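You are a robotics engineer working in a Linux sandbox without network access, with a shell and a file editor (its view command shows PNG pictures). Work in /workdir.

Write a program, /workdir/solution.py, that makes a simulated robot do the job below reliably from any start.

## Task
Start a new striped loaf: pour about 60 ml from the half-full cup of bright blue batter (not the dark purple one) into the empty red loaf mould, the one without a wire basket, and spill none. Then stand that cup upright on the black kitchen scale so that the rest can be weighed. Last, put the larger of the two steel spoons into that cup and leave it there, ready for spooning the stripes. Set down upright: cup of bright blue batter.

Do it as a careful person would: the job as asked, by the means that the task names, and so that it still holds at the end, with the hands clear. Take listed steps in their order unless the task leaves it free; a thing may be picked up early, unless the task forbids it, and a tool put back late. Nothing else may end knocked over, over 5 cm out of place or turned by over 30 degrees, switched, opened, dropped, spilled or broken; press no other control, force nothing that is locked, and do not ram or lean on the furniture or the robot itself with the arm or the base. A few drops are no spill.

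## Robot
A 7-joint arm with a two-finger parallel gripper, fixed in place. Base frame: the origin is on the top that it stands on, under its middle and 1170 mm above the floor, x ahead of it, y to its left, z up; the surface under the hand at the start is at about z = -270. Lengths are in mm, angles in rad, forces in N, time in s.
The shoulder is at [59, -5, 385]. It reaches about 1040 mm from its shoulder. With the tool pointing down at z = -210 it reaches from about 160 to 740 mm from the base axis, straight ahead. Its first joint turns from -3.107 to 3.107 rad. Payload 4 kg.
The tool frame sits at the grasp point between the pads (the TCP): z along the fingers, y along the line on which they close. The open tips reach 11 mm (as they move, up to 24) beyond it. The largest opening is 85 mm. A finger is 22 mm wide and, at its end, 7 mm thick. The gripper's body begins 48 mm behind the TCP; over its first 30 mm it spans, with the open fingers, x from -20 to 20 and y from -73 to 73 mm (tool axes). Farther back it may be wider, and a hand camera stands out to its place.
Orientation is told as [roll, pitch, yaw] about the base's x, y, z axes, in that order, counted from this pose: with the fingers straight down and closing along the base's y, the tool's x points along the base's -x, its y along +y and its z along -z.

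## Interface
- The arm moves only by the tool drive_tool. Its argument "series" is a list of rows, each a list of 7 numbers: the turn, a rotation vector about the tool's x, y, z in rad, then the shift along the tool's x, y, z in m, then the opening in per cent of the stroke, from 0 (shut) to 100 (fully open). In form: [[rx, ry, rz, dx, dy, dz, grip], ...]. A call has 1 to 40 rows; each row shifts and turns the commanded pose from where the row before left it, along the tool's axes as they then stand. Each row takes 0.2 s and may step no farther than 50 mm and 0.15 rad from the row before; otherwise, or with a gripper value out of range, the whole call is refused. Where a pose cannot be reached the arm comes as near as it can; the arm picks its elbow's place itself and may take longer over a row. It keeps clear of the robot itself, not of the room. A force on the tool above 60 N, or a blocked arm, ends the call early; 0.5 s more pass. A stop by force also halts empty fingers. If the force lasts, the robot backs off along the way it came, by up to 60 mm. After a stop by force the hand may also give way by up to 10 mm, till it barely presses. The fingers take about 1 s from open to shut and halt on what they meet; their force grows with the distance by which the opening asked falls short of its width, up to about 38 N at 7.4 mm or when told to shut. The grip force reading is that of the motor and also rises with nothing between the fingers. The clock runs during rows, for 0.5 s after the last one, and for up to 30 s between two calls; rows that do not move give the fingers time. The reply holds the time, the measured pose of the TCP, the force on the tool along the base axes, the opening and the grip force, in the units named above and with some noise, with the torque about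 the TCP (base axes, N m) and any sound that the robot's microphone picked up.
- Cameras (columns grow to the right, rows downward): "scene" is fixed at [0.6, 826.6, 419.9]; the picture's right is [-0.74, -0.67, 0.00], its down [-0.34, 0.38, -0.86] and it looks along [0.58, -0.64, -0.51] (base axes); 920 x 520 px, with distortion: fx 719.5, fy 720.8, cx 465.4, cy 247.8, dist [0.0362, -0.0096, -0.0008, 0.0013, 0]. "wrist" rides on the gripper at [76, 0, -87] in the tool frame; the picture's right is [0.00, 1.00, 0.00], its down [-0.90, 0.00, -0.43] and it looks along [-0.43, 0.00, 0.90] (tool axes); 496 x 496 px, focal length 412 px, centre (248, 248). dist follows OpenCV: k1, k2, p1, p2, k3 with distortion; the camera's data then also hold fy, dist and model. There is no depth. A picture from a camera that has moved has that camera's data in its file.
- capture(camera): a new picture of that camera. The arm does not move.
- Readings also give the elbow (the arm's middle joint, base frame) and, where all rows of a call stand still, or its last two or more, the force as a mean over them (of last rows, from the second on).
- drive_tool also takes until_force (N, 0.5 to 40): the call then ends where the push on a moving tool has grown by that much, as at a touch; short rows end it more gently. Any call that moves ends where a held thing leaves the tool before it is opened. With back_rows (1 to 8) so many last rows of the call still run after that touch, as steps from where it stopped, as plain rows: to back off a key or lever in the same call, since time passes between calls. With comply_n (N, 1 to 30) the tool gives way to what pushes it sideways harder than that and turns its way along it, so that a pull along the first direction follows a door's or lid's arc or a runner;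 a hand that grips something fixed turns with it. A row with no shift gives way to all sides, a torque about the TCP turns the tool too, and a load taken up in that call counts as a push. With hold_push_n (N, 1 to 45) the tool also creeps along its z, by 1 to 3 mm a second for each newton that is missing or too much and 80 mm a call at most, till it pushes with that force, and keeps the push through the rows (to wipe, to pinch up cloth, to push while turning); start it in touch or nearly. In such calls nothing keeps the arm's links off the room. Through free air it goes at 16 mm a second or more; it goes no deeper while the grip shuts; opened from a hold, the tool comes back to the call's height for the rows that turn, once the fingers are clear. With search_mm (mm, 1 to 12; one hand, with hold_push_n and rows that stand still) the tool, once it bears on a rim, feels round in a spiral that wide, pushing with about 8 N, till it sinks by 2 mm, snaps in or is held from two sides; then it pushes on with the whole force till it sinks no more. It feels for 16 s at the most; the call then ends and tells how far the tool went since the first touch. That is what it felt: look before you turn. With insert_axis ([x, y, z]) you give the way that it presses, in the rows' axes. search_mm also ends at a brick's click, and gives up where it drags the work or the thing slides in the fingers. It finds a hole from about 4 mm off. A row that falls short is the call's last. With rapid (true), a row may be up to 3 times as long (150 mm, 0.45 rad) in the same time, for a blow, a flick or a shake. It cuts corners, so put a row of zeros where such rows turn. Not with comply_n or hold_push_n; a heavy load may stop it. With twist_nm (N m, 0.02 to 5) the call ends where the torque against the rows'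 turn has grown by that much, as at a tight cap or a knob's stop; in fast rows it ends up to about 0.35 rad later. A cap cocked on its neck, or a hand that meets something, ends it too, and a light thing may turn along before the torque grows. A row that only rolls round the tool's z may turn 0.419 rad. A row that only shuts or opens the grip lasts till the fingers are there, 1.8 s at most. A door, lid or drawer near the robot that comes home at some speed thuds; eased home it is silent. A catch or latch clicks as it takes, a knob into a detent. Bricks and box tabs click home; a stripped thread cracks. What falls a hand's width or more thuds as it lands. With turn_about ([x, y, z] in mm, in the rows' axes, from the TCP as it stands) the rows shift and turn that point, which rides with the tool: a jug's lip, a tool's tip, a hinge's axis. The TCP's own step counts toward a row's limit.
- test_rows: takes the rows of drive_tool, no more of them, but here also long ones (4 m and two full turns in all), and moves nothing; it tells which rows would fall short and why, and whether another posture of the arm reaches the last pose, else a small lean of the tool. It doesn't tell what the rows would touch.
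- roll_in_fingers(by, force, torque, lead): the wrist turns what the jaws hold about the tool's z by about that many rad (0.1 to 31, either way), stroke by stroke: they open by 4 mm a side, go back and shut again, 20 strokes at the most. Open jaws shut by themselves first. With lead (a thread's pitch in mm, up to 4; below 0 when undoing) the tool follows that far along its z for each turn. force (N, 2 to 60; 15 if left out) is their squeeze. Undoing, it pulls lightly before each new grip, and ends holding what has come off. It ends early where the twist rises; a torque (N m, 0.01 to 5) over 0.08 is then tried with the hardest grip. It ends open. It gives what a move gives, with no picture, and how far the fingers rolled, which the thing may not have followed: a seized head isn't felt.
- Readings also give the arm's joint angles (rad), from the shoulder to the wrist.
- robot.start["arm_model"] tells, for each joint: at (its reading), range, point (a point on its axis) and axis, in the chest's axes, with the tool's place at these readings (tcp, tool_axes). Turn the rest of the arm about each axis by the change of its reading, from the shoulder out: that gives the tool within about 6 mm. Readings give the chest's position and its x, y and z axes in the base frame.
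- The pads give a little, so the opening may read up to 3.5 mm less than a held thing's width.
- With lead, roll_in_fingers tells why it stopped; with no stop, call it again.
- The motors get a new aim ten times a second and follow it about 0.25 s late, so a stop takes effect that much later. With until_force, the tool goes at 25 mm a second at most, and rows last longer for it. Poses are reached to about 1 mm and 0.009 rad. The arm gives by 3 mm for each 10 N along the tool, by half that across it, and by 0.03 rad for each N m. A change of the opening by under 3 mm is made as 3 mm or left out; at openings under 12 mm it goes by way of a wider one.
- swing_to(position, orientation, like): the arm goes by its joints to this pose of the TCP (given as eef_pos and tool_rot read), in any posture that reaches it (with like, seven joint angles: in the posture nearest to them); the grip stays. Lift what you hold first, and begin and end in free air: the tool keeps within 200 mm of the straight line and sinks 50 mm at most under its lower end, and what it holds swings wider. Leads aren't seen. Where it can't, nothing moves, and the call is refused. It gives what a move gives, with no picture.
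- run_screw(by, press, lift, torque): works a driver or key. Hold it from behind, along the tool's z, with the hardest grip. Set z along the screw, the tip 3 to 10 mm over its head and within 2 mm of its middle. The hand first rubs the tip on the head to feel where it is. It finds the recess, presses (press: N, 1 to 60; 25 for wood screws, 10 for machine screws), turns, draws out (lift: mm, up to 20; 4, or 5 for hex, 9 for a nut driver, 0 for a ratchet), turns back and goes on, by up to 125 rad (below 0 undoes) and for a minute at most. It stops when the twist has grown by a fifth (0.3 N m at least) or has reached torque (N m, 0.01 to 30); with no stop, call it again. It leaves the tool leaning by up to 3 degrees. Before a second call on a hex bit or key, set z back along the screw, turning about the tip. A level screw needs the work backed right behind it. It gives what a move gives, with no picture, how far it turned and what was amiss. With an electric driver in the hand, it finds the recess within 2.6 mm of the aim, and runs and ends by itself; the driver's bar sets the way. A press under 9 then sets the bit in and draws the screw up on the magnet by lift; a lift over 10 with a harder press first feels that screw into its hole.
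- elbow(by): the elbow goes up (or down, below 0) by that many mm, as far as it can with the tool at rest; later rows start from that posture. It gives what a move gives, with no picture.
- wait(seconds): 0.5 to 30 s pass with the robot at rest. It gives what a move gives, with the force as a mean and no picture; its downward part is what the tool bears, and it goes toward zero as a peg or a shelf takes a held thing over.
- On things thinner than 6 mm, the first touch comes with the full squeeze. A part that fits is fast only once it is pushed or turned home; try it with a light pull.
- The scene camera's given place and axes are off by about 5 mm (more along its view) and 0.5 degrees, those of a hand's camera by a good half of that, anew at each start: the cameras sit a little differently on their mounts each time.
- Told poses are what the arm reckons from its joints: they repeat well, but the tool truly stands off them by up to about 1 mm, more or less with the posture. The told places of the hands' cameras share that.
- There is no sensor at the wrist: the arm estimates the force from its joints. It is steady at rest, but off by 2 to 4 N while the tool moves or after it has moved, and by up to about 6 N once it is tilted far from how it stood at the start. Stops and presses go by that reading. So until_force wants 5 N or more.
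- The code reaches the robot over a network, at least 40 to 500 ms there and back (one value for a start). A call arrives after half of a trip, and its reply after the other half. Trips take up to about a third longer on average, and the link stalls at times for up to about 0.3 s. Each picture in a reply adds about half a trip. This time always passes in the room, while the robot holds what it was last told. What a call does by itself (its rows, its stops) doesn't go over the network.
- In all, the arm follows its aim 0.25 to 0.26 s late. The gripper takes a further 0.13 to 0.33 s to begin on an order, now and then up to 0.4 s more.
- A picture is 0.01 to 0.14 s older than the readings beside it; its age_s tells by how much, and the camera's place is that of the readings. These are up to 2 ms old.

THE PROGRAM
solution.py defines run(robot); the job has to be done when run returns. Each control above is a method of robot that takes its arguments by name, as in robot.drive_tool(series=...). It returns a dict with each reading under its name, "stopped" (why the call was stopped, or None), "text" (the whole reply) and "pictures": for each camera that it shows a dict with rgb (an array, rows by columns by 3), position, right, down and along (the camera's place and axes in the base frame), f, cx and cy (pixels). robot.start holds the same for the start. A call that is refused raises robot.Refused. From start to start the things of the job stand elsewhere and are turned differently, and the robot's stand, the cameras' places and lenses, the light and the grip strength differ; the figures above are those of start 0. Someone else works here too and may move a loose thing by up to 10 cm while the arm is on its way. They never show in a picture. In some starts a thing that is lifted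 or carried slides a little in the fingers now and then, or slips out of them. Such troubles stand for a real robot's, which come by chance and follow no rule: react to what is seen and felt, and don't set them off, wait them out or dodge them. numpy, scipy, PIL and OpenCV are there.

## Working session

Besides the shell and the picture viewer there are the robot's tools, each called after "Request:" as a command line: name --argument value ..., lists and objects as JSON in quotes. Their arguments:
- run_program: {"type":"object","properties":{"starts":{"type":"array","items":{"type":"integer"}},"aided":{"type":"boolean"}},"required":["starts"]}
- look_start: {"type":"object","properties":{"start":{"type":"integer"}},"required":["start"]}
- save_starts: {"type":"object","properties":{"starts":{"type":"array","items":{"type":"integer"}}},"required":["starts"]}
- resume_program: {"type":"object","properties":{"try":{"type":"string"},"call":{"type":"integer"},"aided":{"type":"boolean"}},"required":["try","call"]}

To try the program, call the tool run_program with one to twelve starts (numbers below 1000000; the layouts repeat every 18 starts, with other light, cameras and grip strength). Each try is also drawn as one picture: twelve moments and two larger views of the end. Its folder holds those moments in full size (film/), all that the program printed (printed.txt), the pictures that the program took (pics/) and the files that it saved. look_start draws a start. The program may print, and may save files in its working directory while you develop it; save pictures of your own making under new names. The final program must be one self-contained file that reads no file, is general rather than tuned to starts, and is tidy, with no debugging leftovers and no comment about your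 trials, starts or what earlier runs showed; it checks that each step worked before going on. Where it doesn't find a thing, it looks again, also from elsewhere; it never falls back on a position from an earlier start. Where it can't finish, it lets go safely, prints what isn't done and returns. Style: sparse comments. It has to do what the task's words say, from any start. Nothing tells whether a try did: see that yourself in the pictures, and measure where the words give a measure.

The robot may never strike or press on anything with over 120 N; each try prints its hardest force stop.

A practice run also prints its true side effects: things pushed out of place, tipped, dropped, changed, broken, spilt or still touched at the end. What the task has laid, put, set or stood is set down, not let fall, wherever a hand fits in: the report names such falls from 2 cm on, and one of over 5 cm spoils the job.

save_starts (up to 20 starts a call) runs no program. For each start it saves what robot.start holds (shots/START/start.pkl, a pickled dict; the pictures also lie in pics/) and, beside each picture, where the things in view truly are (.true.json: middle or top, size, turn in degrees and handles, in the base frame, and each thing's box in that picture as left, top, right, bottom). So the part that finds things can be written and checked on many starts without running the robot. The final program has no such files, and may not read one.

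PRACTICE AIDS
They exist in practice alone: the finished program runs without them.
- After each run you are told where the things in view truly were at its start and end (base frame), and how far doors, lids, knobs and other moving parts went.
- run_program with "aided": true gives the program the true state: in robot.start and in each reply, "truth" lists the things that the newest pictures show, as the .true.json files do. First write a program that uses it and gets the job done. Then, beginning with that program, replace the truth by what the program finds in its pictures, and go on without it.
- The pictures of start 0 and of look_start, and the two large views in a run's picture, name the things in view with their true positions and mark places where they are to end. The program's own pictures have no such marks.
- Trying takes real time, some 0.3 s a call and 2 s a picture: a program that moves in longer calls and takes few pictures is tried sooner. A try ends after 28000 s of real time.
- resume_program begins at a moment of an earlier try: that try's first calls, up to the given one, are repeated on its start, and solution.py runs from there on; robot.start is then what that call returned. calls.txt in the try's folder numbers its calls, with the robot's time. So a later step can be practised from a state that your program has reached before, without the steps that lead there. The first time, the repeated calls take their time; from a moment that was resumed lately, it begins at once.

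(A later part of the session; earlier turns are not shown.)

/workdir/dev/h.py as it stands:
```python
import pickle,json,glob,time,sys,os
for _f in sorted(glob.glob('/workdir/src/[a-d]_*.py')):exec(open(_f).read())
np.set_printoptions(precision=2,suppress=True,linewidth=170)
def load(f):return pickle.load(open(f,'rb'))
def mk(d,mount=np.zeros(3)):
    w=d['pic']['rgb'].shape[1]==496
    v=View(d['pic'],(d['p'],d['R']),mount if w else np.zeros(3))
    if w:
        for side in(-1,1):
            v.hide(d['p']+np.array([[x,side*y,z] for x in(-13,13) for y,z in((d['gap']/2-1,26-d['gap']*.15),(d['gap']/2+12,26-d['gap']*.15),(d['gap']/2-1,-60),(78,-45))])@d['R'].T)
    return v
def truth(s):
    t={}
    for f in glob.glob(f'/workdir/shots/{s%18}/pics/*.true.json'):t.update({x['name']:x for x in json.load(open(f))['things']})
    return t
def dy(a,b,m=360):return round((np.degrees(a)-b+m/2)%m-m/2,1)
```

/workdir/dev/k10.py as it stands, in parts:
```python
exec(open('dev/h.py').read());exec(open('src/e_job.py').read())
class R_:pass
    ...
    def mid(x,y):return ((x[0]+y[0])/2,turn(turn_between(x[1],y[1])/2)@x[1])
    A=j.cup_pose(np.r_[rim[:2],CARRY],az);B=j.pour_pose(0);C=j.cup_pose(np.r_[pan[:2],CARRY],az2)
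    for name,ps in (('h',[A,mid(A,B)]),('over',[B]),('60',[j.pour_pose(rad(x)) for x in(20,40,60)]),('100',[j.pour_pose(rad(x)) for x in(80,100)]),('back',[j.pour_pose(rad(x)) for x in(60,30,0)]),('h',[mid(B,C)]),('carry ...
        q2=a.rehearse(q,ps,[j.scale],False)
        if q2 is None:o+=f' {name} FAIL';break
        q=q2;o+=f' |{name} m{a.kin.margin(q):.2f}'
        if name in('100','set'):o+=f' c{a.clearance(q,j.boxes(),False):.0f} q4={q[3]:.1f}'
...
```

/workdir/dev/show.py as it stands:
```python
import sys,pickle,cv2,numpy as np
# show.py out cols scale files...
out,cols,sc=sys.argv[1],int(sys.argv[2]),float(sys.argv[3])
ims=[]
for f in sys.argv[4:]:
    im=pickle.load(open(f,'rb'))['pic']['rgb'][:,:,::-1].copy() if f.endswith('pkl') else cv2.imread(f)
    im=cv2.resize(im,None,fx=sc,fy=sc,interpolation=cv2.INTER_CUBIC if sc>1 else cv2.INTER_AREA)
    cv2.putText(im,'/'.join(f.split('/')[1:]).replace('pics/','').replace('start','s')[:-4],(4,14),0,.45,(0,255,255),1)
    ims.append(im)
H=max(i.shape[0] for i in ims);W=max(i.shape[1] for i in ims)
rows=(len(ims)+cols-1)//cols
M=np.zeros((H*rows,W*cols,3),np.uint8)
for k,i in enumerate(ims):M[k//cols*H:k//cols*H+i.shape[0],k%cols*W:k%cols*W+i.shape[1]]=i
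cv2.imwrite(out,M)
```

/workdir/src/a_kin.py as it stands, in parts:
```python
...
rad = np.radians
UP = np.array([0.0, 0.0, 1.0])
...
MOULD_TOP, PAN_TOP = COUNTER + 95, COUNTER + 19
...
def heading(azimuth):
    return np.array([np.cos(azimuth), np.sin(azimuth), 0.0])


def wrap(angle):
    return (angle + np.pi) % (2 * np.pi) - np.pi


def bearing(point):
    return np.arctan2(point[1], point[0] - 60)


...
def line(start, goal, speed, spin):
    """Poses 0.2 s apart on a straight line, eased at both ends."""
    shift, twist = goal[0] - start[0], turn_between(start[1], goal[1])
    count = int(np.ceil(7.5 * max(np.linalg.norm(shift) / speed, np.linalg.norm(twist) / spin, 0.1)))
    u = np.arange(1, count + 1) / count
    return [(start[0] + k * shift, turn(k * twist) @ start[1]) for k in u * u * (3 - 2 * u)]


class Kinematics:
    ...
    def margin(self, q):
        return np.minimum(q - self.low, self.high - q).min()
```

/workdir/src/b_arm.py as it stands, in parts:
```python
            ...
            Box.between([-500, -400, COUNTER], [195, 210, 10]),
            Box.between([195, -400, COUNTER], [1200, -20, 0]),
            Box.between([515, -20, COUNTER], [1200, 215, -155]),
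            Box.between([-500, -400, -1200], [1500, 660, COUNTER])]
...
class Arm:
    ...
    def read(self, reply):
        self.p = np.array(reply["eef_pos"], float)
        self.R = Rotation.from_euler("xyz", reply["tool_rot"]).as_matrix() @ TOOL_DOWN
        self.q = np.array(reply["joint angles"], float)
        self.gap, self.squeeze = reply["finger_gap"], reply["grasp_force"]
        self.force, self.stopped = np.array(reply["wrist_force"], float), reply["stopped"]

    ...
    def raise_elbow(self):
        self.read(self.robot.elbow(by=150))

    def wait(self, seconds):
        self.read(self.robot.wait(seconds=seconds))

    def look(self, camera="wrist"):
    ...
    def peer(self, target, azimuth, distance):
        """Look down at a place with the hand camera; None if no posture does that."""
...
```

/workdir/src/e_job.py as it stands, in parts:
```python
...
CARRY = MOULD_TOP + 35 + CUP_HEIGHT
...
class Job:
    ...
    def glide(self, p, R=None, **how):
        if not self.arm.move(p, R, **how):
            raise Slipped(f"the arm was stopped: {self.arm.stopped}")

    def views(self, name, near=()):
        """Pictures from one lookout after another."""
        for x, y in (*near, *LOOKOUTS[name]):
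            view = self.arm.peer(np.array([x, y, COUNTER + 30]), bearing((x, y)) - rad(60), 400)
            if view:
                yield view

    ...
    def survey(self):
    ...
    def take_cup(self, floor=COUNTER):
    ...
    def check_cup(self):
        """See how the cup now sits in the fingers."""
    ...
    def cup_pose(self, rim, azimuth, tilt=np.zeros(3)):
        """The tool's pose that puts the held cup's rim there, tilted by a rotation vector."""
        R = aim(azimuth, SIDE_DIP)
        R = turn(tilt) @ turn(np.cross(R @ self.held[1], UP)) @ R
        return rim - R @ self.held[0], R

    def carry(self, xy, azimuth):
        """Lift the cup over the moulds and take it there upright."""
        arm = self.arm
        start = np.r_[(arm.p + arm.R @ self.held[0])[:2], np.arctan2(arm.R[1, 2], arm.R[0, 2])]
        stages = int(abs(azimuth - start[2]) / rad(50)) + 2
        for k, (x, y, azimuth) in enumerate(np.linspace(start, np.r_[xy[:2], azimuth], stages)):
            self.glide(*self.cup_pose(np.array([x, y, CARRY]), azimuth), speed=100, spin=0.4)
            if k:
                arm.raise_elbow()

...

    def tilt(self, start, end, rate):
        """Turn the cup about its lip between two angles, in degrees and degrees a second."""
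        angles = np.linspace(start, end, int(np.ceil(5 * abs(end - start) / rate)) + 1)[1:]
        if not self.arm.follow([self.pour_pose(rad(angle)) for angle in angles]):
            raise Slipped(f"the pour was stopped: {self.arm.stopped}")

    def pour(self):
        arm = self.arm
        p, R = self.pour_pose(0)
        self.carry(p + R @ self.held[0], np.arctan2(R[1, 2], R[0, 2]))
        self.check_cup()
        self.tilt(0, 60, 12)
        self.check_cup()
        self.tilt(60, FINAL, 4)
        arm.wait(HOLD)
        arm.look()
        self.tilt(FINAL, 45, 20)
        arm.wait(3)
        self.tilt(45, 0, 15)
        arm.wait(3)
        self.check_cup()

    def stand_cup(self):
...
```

```bash
cd /workdir && python3 - <<'E'
s=open('src/e_job.py').read()
a=s.index("    def carry(");b=s.index("    def tilt(")
s=s[:a]+'''    def carry(self, xy=None, azimuth=None):
        """Take the cup upright, above the moulds, to a place and a heading; what is left out stays."""
        arm = self.arm
        start = np.r_[(arm.p + arm.R @ self.held[0])[:2], np.arctan2(arm.R[1, 2], arm.R[0, 2])]
        goal = np.r_[start[:2] if xy is None else xy[:2], start[2] if azimuth is None else azimuth]
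        for x, y, azimuth in np.linspace(start, goal, int(abs(goal[2] - start[2]) / rad(45)) + 2)[1:]:
            self.glide(*self.cup_pose(np.array([x, y, CARRY]), azimuth), speed=100, spin=0.4)
            arm.raise_elbow()

    def pour_pose(self, tilt):
        """The cup tilted along the mould towards the robot, its lip low over the middle line."""
        outward = bearing(self.mould.middle)
        nearer = self.mould.yaw + np.pi * (np.cos(self.mould.yaw - outward) > 0)
        forward = nearer + np.clip(wrap(outward + rad(138) - nearer), -rad(22), rad(22))
        lip, way = self.mould.middle + 50 * heading(nearer), heading(forward)
        lip[2] = MOULD_TOP + 35 + CUP_HEIGHT * max(np.cos(tilt + TAPER), 0)
        rim = lip - RIM * (np.cos(tilt) * way - np.sin(tilt) * UP)
        return self.cup_pose(rim, wrap(forward - rad(110) + tilt / 2), tilt * np.cross(UP, way))

'''+s[b:]
s=s.replace('''        self.carry(p + R @ self.held[0], np.arctan2(R[1, 2], R[0, 2]))
''','''        self.carry()
        self.carry(p + R @ self.held[0], bearing(p) - rad(30))
        self.carry(azimuth=np.arctan2(R[1, 2], R[0, 2]))
''')
s=s.replace('''        arm.wait(3)
        self.check_cup()
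''','''        self.carry(azimuth=bearing(p) - rad(35))
        self.check_cup()
''')
open('src/e_job.py','w').write(s)
s=open('dev/k10.py').read()
s=s.replace("    for name,ps in","    mr=B[0]+B[1]@j.held[0];M=j.cup_pose(mr,bearing(mr)-rad(30))\n    for name,ps in")
s=s.replace("('h',[A,mid(A,B)]),","('h',[A]),('h',[M]),('h',[mid(M,B)]),").replace("('h',[mid(B,C)]),","('h',[mid(B,M)]),('h',[M]),")
s=s.replace("o+=f' |{name} m{a.kin.margin(q):.2f}'","o+=f' |{name} {a.kin.margin(q):.2f}'")
open('dev/k10.py','w').write(s)
E
python3 dev/k10.py
```

```text
0 az1 m0.21 c31 az2 -45 |h 0.52 |h 0.51 |h 0.53 |over 0.51 |60 0.46 |100 0.50 c43 q4=1.4 |back 0.52 |h 0.51 |h 0.50 |carry 0.48 |set 0.26 c39 q4=1.1
1 az3 m0.21 c25 az2 -42 |h 0.53 |h 0.49 |h 0.52 |over 0.49 |60 0.43 |100 0.50 c55 q4=1.3 |back 0.49 |h 0.50 |h 0.48 |carry 0.47 |set 0.26 c32 q4=1.1
2 az3 m0.21 c25 az2 -45 |h 0.52 |h 0.49 |h 0.52 |over 0.50 |60 0.43 |100 0.50 c49 q4=1.3 |back 0.50 |h 0.50 |h 0.48 |carry 0.48 |set 0.26 c39 q4=1.1
3 az3 m0.21 c25 az2 -45 |h 0.52 |h 0.49 |h 0.52 |over 0.49 |60 0.43 |100 0.50 c55 q4=1.3 |back 0.49 |h 0.50 |h 0.48 |carry 0.49 |set 0.26 c39 q4=1.1
4 az-2 m0.16 c30 az2 -52 |h 0.42 |h 0.31 |h 0.31 |over 0.21 60 FAIL
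5 az2 m0.21 c25 az2 -45 |h 0.52 |h 0.47 |h 0.52 |over 0.48 |60 0.41 |100 0.50 c55 q4=1.2 |back 0.48 |h 0.50 |h 0.47 |carry 0.48 |set 0.26 c39 q4=1.1
6 az-2 m0.21 c26 az2 -45 |h 0.52 |h 0.47 |h 0.52 |over 0.48 |60 0.41 |100 0.50 c55 q4=1.2 |back 0.48 |h 0.50 |h 0.47 |carry 0.48 |set 0.26 c39 q4=1.1
7 az-8 m0.21 c26 az2 -42 |h 0.53 |h 0.49 |h 0.53 |over 0.51 |60 0.46 |100 0.50 c55 q4=1.4 |back 0.52 |h 0.51 |h 0.50 |carry 0.46 |set 0.26 c31 q4=1.2
8 az4 m0.20 c31 az2 -42 |h 0.53 |h 0.49 |h 0.52 |over 0.49 |60 0.43 |100 0.50 c55 q4=1.3 |back 0.49 |h 0.50 |h 0.48 |carry 0.47 |set 0.26 c32 q4=1.1
9 az1 m0.19 c32 az2 -39 |h 0.53 |h 0.44 |h 0.50 |over 0.45 |60 0.37 |100 0.48 c55 q4=1.1 |back 0.45 |h 0.48 |h 0.44 |carry 0.49 |set 0.26 c26 q4=1.1
10 az3 m0.21 c25 az2 -45 |h 0.52 |h 0.51 |h 0.53 |over 0.51 60 FAIL
11 az-4 m0.21 c25 az2 -42 |h 0.52 |h 0.49 |h 0.50 |over 0.52 |60 0.48 |100 0.49 c46 q4=1.6 |back 0.53 |h 0.48 |h 0.50 |carry 0.46 |set 0.26 c31 q4=1.2
12 az-1 m0.21 c26 az2 -45 |h 0.52 |h 0.47 |h 0.52 |over 0.49 |60 0.42 |100 0.50 c54 q4=1.2 |back 0.49 |h 0.50 |h 0.48 |carry 0.49 |set 0.26 c39 q4=1.1
13 az0 m0.15 c30 az2 -52 |h 0.41 |h 0.33 |h 0.29 |over 0.22 |60 0.19 |100 0.44 c39 q4=1.3 |back 0.06 |h 0.04 |h 0.04 |carry 0.04 |set 0.07 c54 q4=1.0
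14 az-2 m0.21 c30 az2 -45 |h 0.52 |h 0.46 |h 0.52 |over 0.48 |60 0.41 |100 0.50 c55 q4=1.2 |back 0.48 |h 0.50 |h 0.47 |carry 0.48 |set 0.26 c39 q4=1.1
15 az3 m0.21 c25 az2 -45 |h 0.52 |h 0.50 |h 0.52 |over 0.50 |60 0.44 |100 0.50 c55 q4=1.3 |back 0.51 |h 0.51 |h 0.49 |carry 0.48 |set 0.26 c39 q4=1.1
16 az-10 m0.20 c28 az2 -42 |h 0.53 |h 0.47 |h 0.52 |over 0.51 |60 0.46 |100 0.52 c44 q4=1.4 |back 0.52 |h 0.49 |h 0.50 |carry 0.46 |set 0.26 c31 q4=1.2
17 az-8 m0.15 c25 az2 -49 |h 0.43 |h 0.38 |h 0.31 |over 0.31 |60 0.28 |100 0.44 c55 q4=1.4 |back 0.07 |h 0.04 |h 0.04 |carry 0.04 |set 0.07 c48 q4=1.1
```

```bash
cd /workdir && sed -i 's/Box.between(\[195, -400, COUNTER\], \[1200, -20, 0\])/Box.between([195, -400, COUNTER], [1200, -45, -40])/; s/Box.between(\[515, -20, COUNTER\]/Box.between([515, -45, COUNTER]/' src/b_arm.py && python3 dev/k10.py | grep -c FAIL; cat > dev/log.py <<'E'


import pickle as _pk, sys as _sys
np.set_printoptions(precision=2,suppress=True,linewidth=170)
_N=[0];_LAST={}
class _Spy:
    def __init__(s,robot):s._r=robot
    def __getattr__(s,k):return getattr(s._r,k)
    def capture(s,camera):
        r=s._r.capture(camera=camera);_LAST['r']=r;return r
_init=Arm.__init__
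def _init2(self,robot):_init(self,_Spy(robot))
Arm.__init__=_init2
_look=Arm.look
def _who(k):
    f=_sys._getframe(k);out=[]
    while f and f.f_code.co_name!='run':
        if f.f_code.co_name not in('peer','views','follow','move','glide','swing','go','<genexpr>'):out.append(f.f_code.co_name)
        f=f.f_back
    return '.'.join(out[:2][::-1]) or 'run'
def note(*a):open('moves.txt','a').write('# '+' '.join(str(x) for x in a)+'\n')
def _look2(self,camera='wrist'):
    v=_look(self,camera);r=_LAST['r']
    name=f'{_N[0]:02d}_{_who(2)}_{camera[0]}';_N[0]+=1;note(name)
    _pk.dump(dict(pic=r['pictures'][camera],p=self.p,R=self.R,q=self.q,truth=r.get('truth'),gap=self.gap,mount=self.mount),open(name+'.pkl','wb'))
    return v
Arm.look=_look2
_read=Arm.read
def _read2(self,r):
    _read(self,r);self.reply=r
    extra=[l for l in r.get('text','').split('\n') if any(w in l for w in('sound','leant','short','heard','thud'))]
    open('moves.txt','a').write(f"{r['clock']} {_who(2)} {self.p.round(1)} q{self.q} F{self.force} gap {self.gap} {self.squeeze} {self.stopped or ''} {extra or ''}\n")
Arm.read=_read2
def _spy(name):
    f=globals()[name]
    def g(*a,**k):
        o=f(*a,**k)
        note(name,*[(x.middle,round(np.degrees(x.yaw),1)) if isinstance(x,Box) else np.round(x,2) for x in (o if isinstance(o,tuple) else [o])]);return o
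    globals()[name]=g
for _n in('find_mount','find_mould','find_scale','find_cup','find_spoon','fit_rim'):_spy(_n)
E
cat > dev/e9.py <<'E'
FINAL,HOLD=91,3
def weigh(j,n=3):
    v=j.arm.peer(j.scale.middle+[0,60,0],rad(-60),330)
    for k in range(n-1):j.arm.wait(.7);j.arm.look()
def run(robot):
    j=Job(robot);j.survey();j.take_cup();print('V0',j.filled)
    j.carry();j.stand_cup();weigh(j)
    j.filled=None;j.take_cup(PAN_TOP);print('V0',j.filled)
    j.pour();j.stand_cup();weigh(j)
    next(j.views('mould'))
    print(j.arm.reply['clock'])
E
cat src/[a-e]_*.py dev/log.py dev/e9.py > solution.py
```

```text
0
```

Request:
run_program --starts '[13]'

```text
start 13: the program crashed; ended at 52 s after 29 calls; force stops 0; side effects: none; picture: runs/014_start13/film.png
truly, at the start (base frame, mm): cup of blue batter middle [452.0, 382.0, -220.0], turned 77.0 degrees; empty loaf mould middle [747.0, 318.0, -222.0], turned -8.0 degrees; kitchen scale pan top [420.0, 182.0, -251.0], turned 180.0 degrees; spoon middle [497.0, 532.0, -261.0], turned -138.0 degrees; lid middle [390.0, 20.0, -161.0], turned 170.0 degrees; alcohol spray trigger middle [454.0, -150.0, -90.0], turned to -0.0 degrees (shut 0.0, open 20.0); bottle of patchouli oil middle [390.0, 20.0, -213.0], turned 170.0 degrees; kitchen roll middle [280.0, -150.0, -155.0], turned 180.0 degrees; alcohol spray middle [428.0, -135.0, -158.0], turned 150.0 degrees; microwave plug middle [355.0, -241.0, -100.0], turned 180.0 degrees; teaspoon middle [485.0, 79.0, -263.0], turned -99.0 degrees; kitchen scale middle [420.0, 200.0, -260.0], turned 180.0 degrees; kitchen scale tare button middle [365.0, 286.0, -251.0], slid to -0.0 (shut 0.0, open 2.0); swirl stick middle [275.0, 220.0, -267.0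], turned -89.0 degrees; microwave door middle [16.0, 142.0, -129.0], turned to 0.0 degrees (shut 0.0, open 100.0); cup of yellow batter middle [570.0, -125.0, -220.0], turned -175.0 degrees
truly, at the end (base frame, mm): cup of blue batter middle [452.0, 382.0, -220.0], turned 77.0 degrees; empty loaf mould middle [747.0, 318.0, -222.0], turned -8.0 degrees; kitchen scale pan top [420.0, 182.0, -251.0], turned 180.0 degrees; spoon middle [497.0, 532.0, -261.0], turned -138.0 degrees; kitchen scale tare button middle [365.0, 286.0, -251.0], slid to -0.0 (shut 0.0, open 2.0); kitchen scale middle [420.0, 200.0, -260.0], turned 180.0 degrees; swirl stick middle [275.0, 220.0, -267.0], turned -89.0 degrees; empty mixing cup middle [175.0, 280.0, -220.0], turned 180.0 degrees; teaspoon middle [485.0, 79.0, -263.0], turned -99.0 degrees; bottle of patchouli oil middle [390.0, 20.0, -213.0], turned 170.0 degrees; lid middle [390.0, 20.0, -161.0], turned 170.0 degrees; wire basket middle [752.0, 135.0, -213.0], turned -169.0 degrees; rainbow soap loaf middle [750.0, 134.0, -218.0]; loaf mould middle [750.0, 135.0, -217.0], turned -169.0 degrees; sponge middle [10.0, 295.0, -254.0]
truly, parts that move: alcohol spray trigger turns from 0 (shut) to 20 (open) degrees: -0 at the start, -0 to -0 on the way, -0 at the end; kitchen scale tare button slides from 0 (shut) to 2 (open) mm: -0 at the start, -0 to -0 on the way, -0 at the end; microwave door turns from 0 (shut) to 100 (open) degrees: 0 at the start, 0 to 0 on the way, 0 at the end
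Traceback (most recent call last):
  File "solution.py", line 766, in run
    j=Job(robot);j.survey();j.take_cup();print('V0',j.filled)
                            ~~~~~~~~~~^^
  File "solution.py", line 634, in take_cup
    raise Slipped("the cup is no longer where it stood")
<run_path>.Slipped: the cup is no longer where it stood
```

```bash
cd /workdir && grep '#' runs/014_start13/moves.txt | cut -c1-150; tail -8 runs/014_start13/moves.txt; python3 dev/show.py dev/v.png 4 0.8 runs/014_start13/*.pkl
```

```text
# 00_survey_w
# 01_survey_w
# find_mount [ 1.16  2.31 -5.3 ]
# 02_survey.locate_w
# find_mould (array([ 748. ,  316. , -222.5]), np.float64(-7.5)) 0.69
# 03_survey.locate_w
# find_scale (array([ 422. ,  200. , -260.5]), np.float64(91.5)) 0.64
# 04_survey_w
# fit_rim [ 175.2   277.24 -170.  ] [0. 0. 1.] 1.0
# find_cup [ 175.2   277.24 -170.  ] 0.5
# 05_take_cup.locate_cup_w
# fit_rim [ 452.18  379.49 -170.  ] [0. 0. 1.] 0.99
# find_cup [ 452.18  379.49 -170.  ] 0.66
# 06_take_cup_w
# fit_rim [ 451.1   379.46 -170.  ] [0. 0. 1.] 0.97
# fit_rim [ 452.2   379.39 -170.85] [-0.  0.  1.] 0.96
# 07_take_cup_w
# fit_rim [ 451.11  379.76 -170.  ] [0. 0. 1.] 0.78
# fit_rim [ 451.95  379.57 -170.88] [-0.  0.  1.] 0.95
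# 08_take_cup_w
# fit_rim [ 451.71  379.54 -170.  ] [0. 0. 1.] 0.32
# fit_rim [ 452.2   379.39 -170.85] [-0.  0.  1.] 0.96
49.0 take_cup [ 394.9  378.4 -194.2] q[-1.48 -1.97 -2.78  1.25 -1.77 -0.84 -0.02] F[-0.9  0.8  0.9] gap 85.1 0.0  
# 07_take_cup_w
# fit_rim [ 451.11  379.76 -170.  ] [0. 0. 1.] 0.78
# fit_rim [ 451.95  379.57 -170.88] [-0.  0.  1.] 0.95
51.6 take_cup [ 446.8  380.2 -213.3] q[-1.59 -2.03 -2.73  1.13 -1.74 -0.82  0.02] F[-1.2  0.4  0. ] gap 85.1 0.1  
# 08_take_cup_w
# fit_rim [ 451.71  379.54 -170.  ] [0. 0. 1.] 0.32
```

View /workdir/dev/v.png

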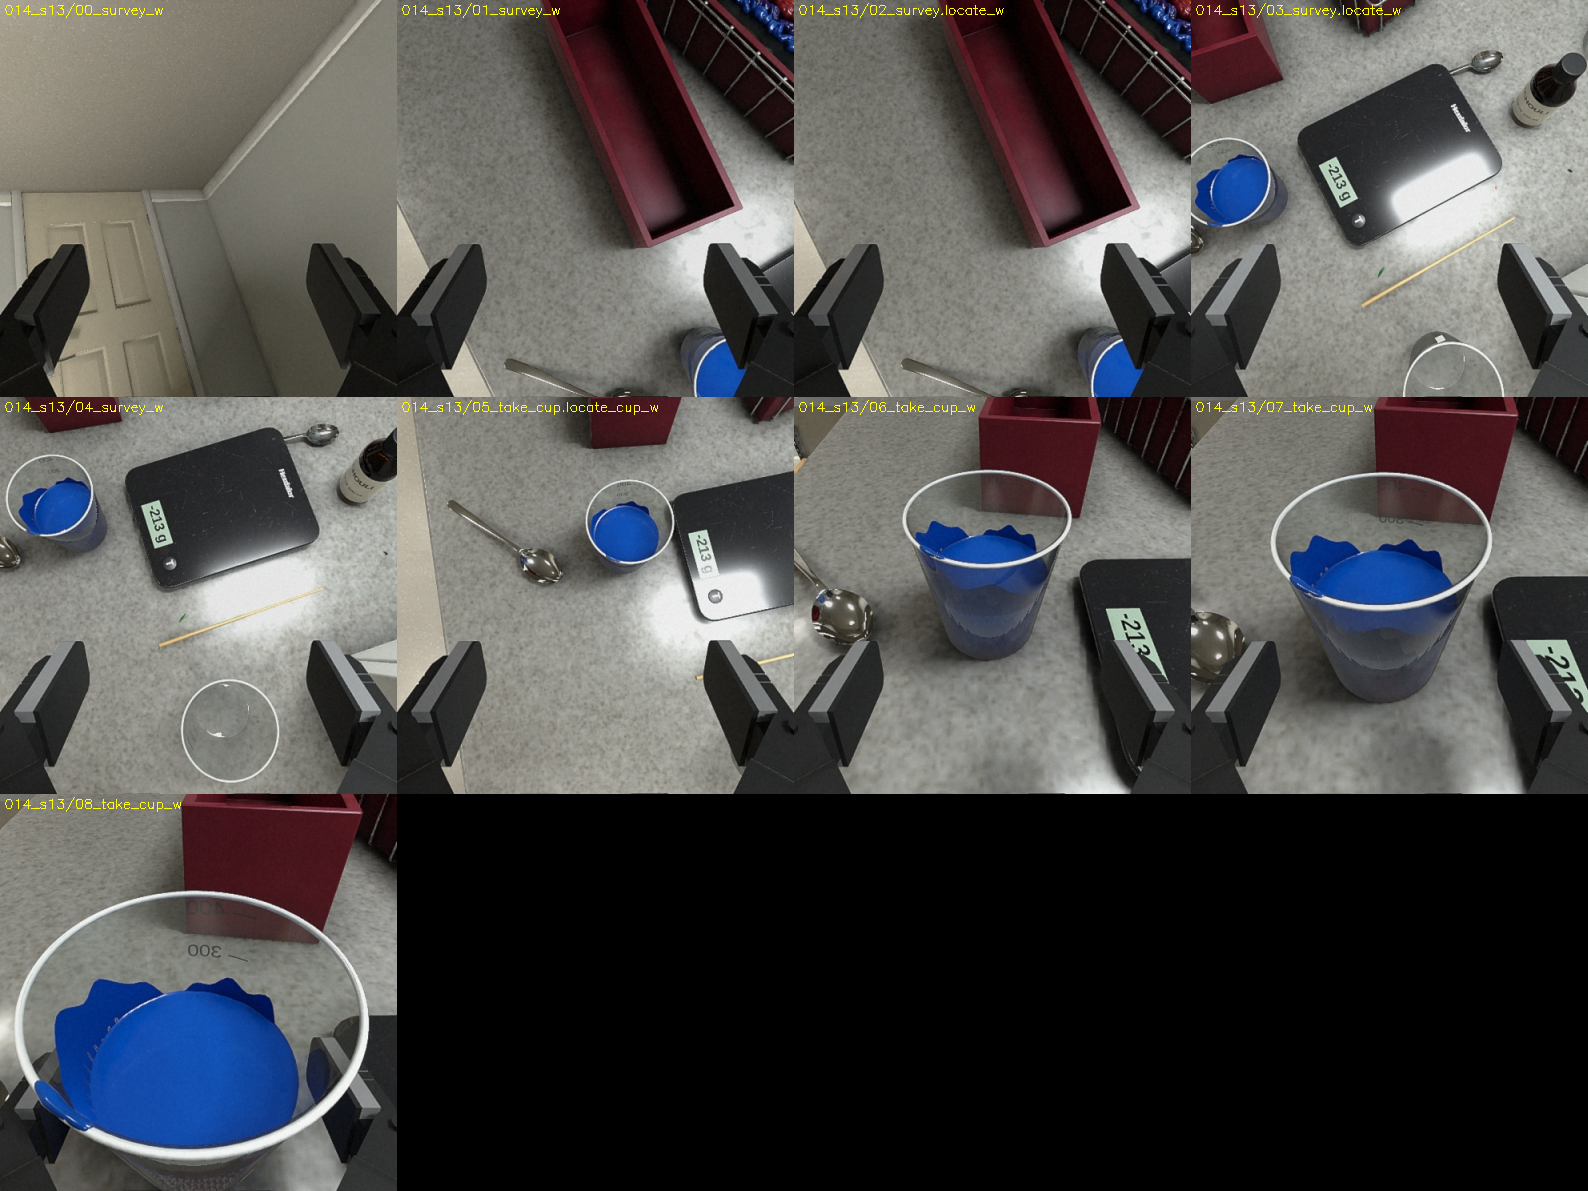

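```bash
cd /workdir && cat src/a_kin.py src/b_arm.py
```

```text
"""Pour 60 ml of blue batter into the empty mould, stand the cup on the scale, put the large spoon in it."""
import cv2
import numpy as np
from scipy.ndimage import map_coordinates
from scipy.optimize import least_squares, minimize
from scipy.spatial.transform import Rotation

rad = np.radians
UP = np.array([0.0, 0.0, 1.0])
TOOL_DOWN = np.diag([-1.0, 1.0, -1.0])
COUNTER = -270.0
MOULD_TOP, PAN_TOP = COUNTER + 95, COUNTER + 19


class Trouble(Exception):
    """A step that cannot be completed."""


class Slipped(Trouble):
    """The thing in the fingers, or about to be, is no longer where it should be."""


def unit(v):
    return v / np.linalg.norm(v, axis=-1, keepdims=True)


def turn(vector):
    return Rotation.from_rotvec(vector).as_matrix()


def turn_between(a, b):
    return Rotation.from_matrix(b @ a.T).as_rotvec()


def heading(azimuth):
    return np.array([np.cos(azimuth), np.sin(azimuth), 0.0])


def wrap(angle):
    return (angle + np.pi) % (2 * np.pi) - np.pi


def bearing(point):
    return np.arctan2(point[1], point[0] - 60)


def aim(azimuth, dip, roll=0.0):
    """Tool axes with the fingers dipping below the heading and, unrolled, the camera on top."""
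    z = np.cos(dip) * heading(azimuth) - np.sin(dip) * UP
    x = np.sin(dip) * heading(azimuth) + np.cos(dip) * UP
    return np.column_stack([x, np.cross(z, x), z]) @ turn([0, 0, roll])


def line(start, goal, speed, spin):
    """Poses 0.2 s apart on a straight line, eased at both ends."""
    shift, twist = goal[0] - start[0], turn_between(start[1], goal[1])
    count = int(np.ceil(7.5 * max(np.linalg.norm(shift) / speed, np.linalg.norm(twist) / spin, 0.1)))
    u = np.arange(1, count + 1) / count
    return [(start[0] + k * shift, turn(k * twist) @ start[1]) for k in u * u * (3 - 2 * u)]


class Kinematics:
    def __init__(self, start):
        model = start["arm_model"]
        chest, origin = np.array(start["chest axes"]).T, np.array(start["chest position"])
        self.at = np.array(model["at"])
        self.low, self.high = np.array(model["range"]).T
        self.points = np.array(model["point"]) @ chest.T + origin
        self.axes = unit(np.array(model["axis"]) @ chest.T)
        self.tcp = chest @ model["tcp"] + origin
        self.tool = Rotation.from_matrix(chest @ np.array(model["tool_axes"]).T).as_matrix()
        tcp, tool, points, axes = self.forward(np.zeros(7))
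        self.shoulder = np.array([*points[0, :2], points[1, 2]])
        self.upper, self.fore, self.hand = np.diff([points[1, 2], points[3, 2], points[5, 2], tcp[2]])
        self.wrist_signs = np.sign(np.diag(axes[4:] @ tool[:, [2, 1, 2]]))

    def forward(self, q):
        """TCP, tool axes, and a point on and the direction of each joint's axis."""
        R, shift = np.eye(3), np.zeros(3)
        points, axes = np.zeros((7, 3)), np.zeros((7, 3))
        for i, step in enumerate(turn(self.axes * (q - self.at)[:, None])):
            points[i], axes[i] = R @ self.points[i] + shift, R @ self.axes[i]
            R = R @ step
            shift = points[i] - R @ self.points[i]
        return R @ self.tcp + shift, R @ self.tool, points, axes

    def solve(self, p, R, q):
        """The joint angles nearest to q that reach the pose, or None."""
        low, high = self.low + 0.04, self.high - 0.04
        for _ in range(25):
            tcp, tool, points, axes = self.forward(q)
            error = np.r_[(p - tcp) / 400, turn_between(tool, R)]
            if np.abs(error).max() < 1e-3:
                return q
            J = np.vstack([np.cross(axes, tcp - points).T / 400, axes.T])
            for _ in range(2):
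                step = J.T @ np.linalg.solve(J @ J.T + 5e-4 * np.eye(6), error)
                J[:, ((q <= low) & (step < 0)) | ((q >= high) & (step > 0))] = 0
            q = np.clip(q + step * min(1, 0.3 / (np.abs(step).max() + 1e-9)), low, high)
        return None

    def mirror(self, q):
        """The same posture with the shoulder turned the way it was at the start."""
        return np.r_[wrap(q[0] + np.pi), -q[1], wrap(q[2] + np.pi), q[3:]] if self.at[1] < 0 else q

    def postures(self, p, R, swivel):
        """Both wrist solutions with the elbow swung out of the vertical plane by the swivel angle."""
        reach = p - self.hand * R[:, 2] - self.shoulder
        span, way = np.linalg.norm(reach), unit(reach)
        if span > self.upper + self.fore - 4:
            return []
        along = (span ** 2 + self.upper ** 2 - self.fore ** 2) / (2 * span)
        out = turn(-swivel * way) @ unit(UP - way * way[2])
        elbow = along * way + np.sqrt(max(self.upper ** 2 - along ** 2, 0)) * out
        q = np.zeros(7)
        q[:2] = np.arctan2(elbow[1], elbow[0]), np.arccos(elbow[2] / self.upper)
        fore = (turn(q[0] * UP) @ turn([0, q[1], 0])).T @ unit(reach - elbow)
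        q[2:4] = -np.arctan2(fore[1], fore[0]), np.arccos(fore[2])
        q = self.mirror(q)
        rest = self.forward(q)[1].T @ R
        first, last = np.arctan2(rest[1, 2], rest[0, 2]), np.arctan2(rest[2, 1], -rest[2, 0])
        bend = np.arccos(np.clip(rest[2, 2], -1, 1))
        found = []
        for wrist in ((first, bend, last), (first + np.pi, -bend, last + np.pi)):
            guess = np.r_[q[:4], wrap(np.array(wrist)) * self.wrist_signs]
            if self.margin(guess) > 0:
                found.append(self.solve(p, R, guess))
        return [q for q in found if q is not None]

    def margin(self, q):
        return np.minimum(q - self.low, self.high - q).min()


class Box:
    """An upright box: middle, half sizes, the heading of its first side and the radius of its corners."""

    def __init__(self, middle, half, yaw=0.0, corner=0.0):
        self.middle, self.half, self.yaw, self.corner = np.array(middle, float), np.array(half, float), yaw, corner
        self.axes = turn(yaw * UP)

    @classmethod
    def between(cls, low, high):
        return cls(np.add(high, low) / 2, np.subtract(high, low) / 2)

    def distance(self, points):
        beyond = np.abs((points - self.middle) @ self.axes) - self.half
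        aside = np.linalg.norm(np.maximum(beyond[..., :2] + self.corner, 0), axis=-1) - self.corner
        return np.hypot(np.maximum(aside, 0), np.maximum(beyond[..., 2], 0))

    def corners(self):
        return self.middle + (np.mgrid[-1:2:2, -1:2:2, -1:2:2].reshape(3, -1).T * self.half) @ self.axes.T


LAMP = Box.between([225, -200, 560], [500, 240, 1500])
KEEP_OUT = [LAMP,
            Box.between([-500, -400, COUNTER], [195, 210, 10]),
            Box.between([195, -400, COUNTER], [1200, -45, -40]),
            Box.between([515, -45, COUNTER], [1200, 215, -155]),
            Box.between([-500, -400, -1200], [1500, 660, COUNTER])]
CROWDED = Box.between([-500, -400, COUNTER], [1500, 660, -140])
HAND = np.array([[0, 0, z, 47] for z in (-309, -260, -210, -160)] + [[0, 0, -105, 41]]
                + [[76, y, -102, 19] for y in (-30, 0, 30)] + [[0, y, -62, 20] for y in (-50, 50)], float)


class Arm:
    def __init__(self, robot):
        self.robot = robot
        self.kin = Kinematics(robot.start)
        self.opening, self.mount = 85.0, np.zeros(3)
        self.read(robot.start)

    def read(self, reply):
        self.p = np.array(reply["eef_pos"], float)
        self.R = Rotation.from_euler("xyz", reply["tool_rot"]).as_matrix() @ TOOL_DOWN
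        self.q = np.array(reply["joint angles"], float)
        self.gap, self.squeeze = reply["finger_gap"], reply["grasp_force"]
        self.force, self.stopped = np.array(reply["wrist_force"], float), reply["stopped"]

    def rows(self, poses):
        p, R, series = self.p, self.R, []
        for p_next, R_next in poses:
            step = np.r_[R.T @ turn_between(R, R_next), R.T @ (p_next - p) / 1000, self.opening / 0.85]
            series.append(np.minimum(step, 100).tolist())
            p, R = p_next, R_next
        return series

    def follow(self, poses, **stops):
        """Drive through the poses; False if the arm was stopped on the way."""
        for first in range(0, len(poses), 40):
            self.read(self.robot.drive_tool(series=self.rows(poses[first:first + 40]), **stops))
            if self.stopped:
                return False
        return True

    def move(self, p, R=None, speed=150, spin=0.5, **stops):
        goal = (np.array(p, float), self.R if R is None else R)
        return self.follow(line((self.p, self.R), goal, speed, spin), **stops)

    def jaws(self, opening, rows=2):
        self.opening = float(np.clip(opening, 0, 85))
        self.follow([(self.p, self.R)] * rows)

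    def raise_elbow(self):
        self.read(self.robot.elbow(by=150))

    def wait(self, seconds):
        self.read(self.robot.wait(seconds=seconds))

    def look(self, camera="wrist"):
        picture = self.robot.capture(camera=camera)["pictures"][camera]
        view = View(picture, (self.p, self.R), self.mount * (camera == "wrist"))
        if camera == "wrist":
            inner, tip = self.gap / 2 - 1, 27 - 0.15 * self.gap
            finger = np.array([[x, y, z] for x in (-13, 13)
                               for y, z in ((inner, tip), (inner + 12, tip), (inner, -60), (inner + 36, -45))])
            for side in (-1, 1):
                view.hide(self.p + (finger * [1, side, 1]) @ self.R.T)
        else:
            for point, radius in zip(*self.body(self.q)):
                view.hide(point + 1.3 * radius * ring(unit(point - view.origin), np.linspace(0, 6, 12)))
        return view

    def body(self, q, fingers=True):
        """Balls that stand for the links, the hand and its camera."""
        p, R, joints, _ = self.kin.forward(q)
        hand = np.vstack([HAND, [[0, -48, 0, 14], [0, 48, 0, 14]]]) if fingers else HAND
        links = np.vstack([np.linspace(joints[1], joints[3], 6), np.linspace(joints[3], joints[5], 5)])
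        return np.vstack([links, p + hand[:, :3] @ R.T]), np.r_[np.full(11, 55.0), hand[:, 3]]

    def clearance(self, q, boxes=(), fingers=True):
        points, radii = self.body(q, fingers)
        return min((box.distance(points) - radii).min() for box in (*KEEP_OUT, *boxes))

    def rehearse(self, q, poses, boxes=(), fingers=True):
        """The posture after straight moves from q through the poses; None if they are out of reach or touch a box."""
        last = self.kin.forward(q)[:2]
        for pose in poses:
            for step in line(last, pose, 350, 1.2):
                q = self.kin.solve(*step, q)
                if q is None or abs(q[5]) > 1.9 or q[3] < 0.15 or self.clearance(q, boxes, fingers) < 0:
                    return None
            last = pose
        return q

    def postures(self, p, R, boxes=(), fingers=True):
        """Postures that reach the pose without touching anything, the most comfortable first."""
        found = []
        for swivel in (0.1, 0.3, 0.55, 0.85, -0.2):
            for q in self.kin.postures(p, R, swivel):
                if abs(q[5]) < 1.85 and self.clearance(q, boxes, fingers) > 3:
                    strain = abs(swivel - 0.1) + 3 * max(0.35 - self.kin.margin(q), 0) + 2 * max(0.3 - abs(q[5]), 0)
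                    found.append((strain + 0.1 * np.abs(q - self.q).sum(), q))
        return [q for _, q in sorted(found, key=lambda f: f[0])]

    def swing(self, goal):
        """Go by the joints, in pieces short enough for the arm to take the straight way."""
        for q in np.linspace(self.q, goal, int(np.abs(goal - self.q).max() / 0.9) + 2)[1:]:
            p, R = self.kin.forward(q)[:2]
            angles = Rotation.from_matrix(R @ TOOL_DOWN).as_euler("xyz")
            try:
                self.read(self.robot.swing_to(position=p.tolist(), orientation=angles.tolist(), like=q.tolist()))
            except self.robot.Refused:
                self.move(p, R)
            if self.stopped:
                raise Trouble(f"the arm was stopped: {self.stopped}")

    def hub(self, q):
        """A posture clear of everything, with the wrist as in q."""
        return self.kin.mirror(np.r_[1.6, 1.4, 0.4, 0.7, q[4:]])

    def go(self, goal):
        """Swing to a posture over the things on the counter, by way of the hub if need be."""
        for route in ([goal], [self.hub(self.q), goal], [self.hub(goal), goal],
                      [self.hub(self.q), self.hub(goal), goal]):
            way = np.vstack([np.linspace(a, b, 16) for a, b in zip([self.q] + route, route)])
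            room = [self.clearance(q, [CROWDED]) for q in way]
            if min(room) >= min(25, room[0] - 5, room[-1] - 5):
                break
        for q in route:
            self.swing(q)

    def peer(self, target, azimuth, distance):
        """Look down at a place with the hand camera; None if no posture does that."""
        for dip, turned in ((55, 0), (45, 0), (55, -0.5), (45, 0.5)):
            R = aim(azimuth + turned, rad(dip))
            found = self.postures(target - R @ ([76, 0, -87] + distance * np.array([-0.33, 0, 0.94])), R, [CROWDED])
            if found:
                self.go(found[0])
                return self.look()
        return None

    def unfold(self):
        """Bring the elbow out from under or beside the lamp."""
        if self.kin.forward(self.q)[2][3, 1] < 170 and abs(self.q[1]) > 1.2:
            self.swing(np.r_[self.q[0], np.sign(self.q[1]) * 1.46, self.q[2:]])
        self.swing(self.hub(self.q))
```

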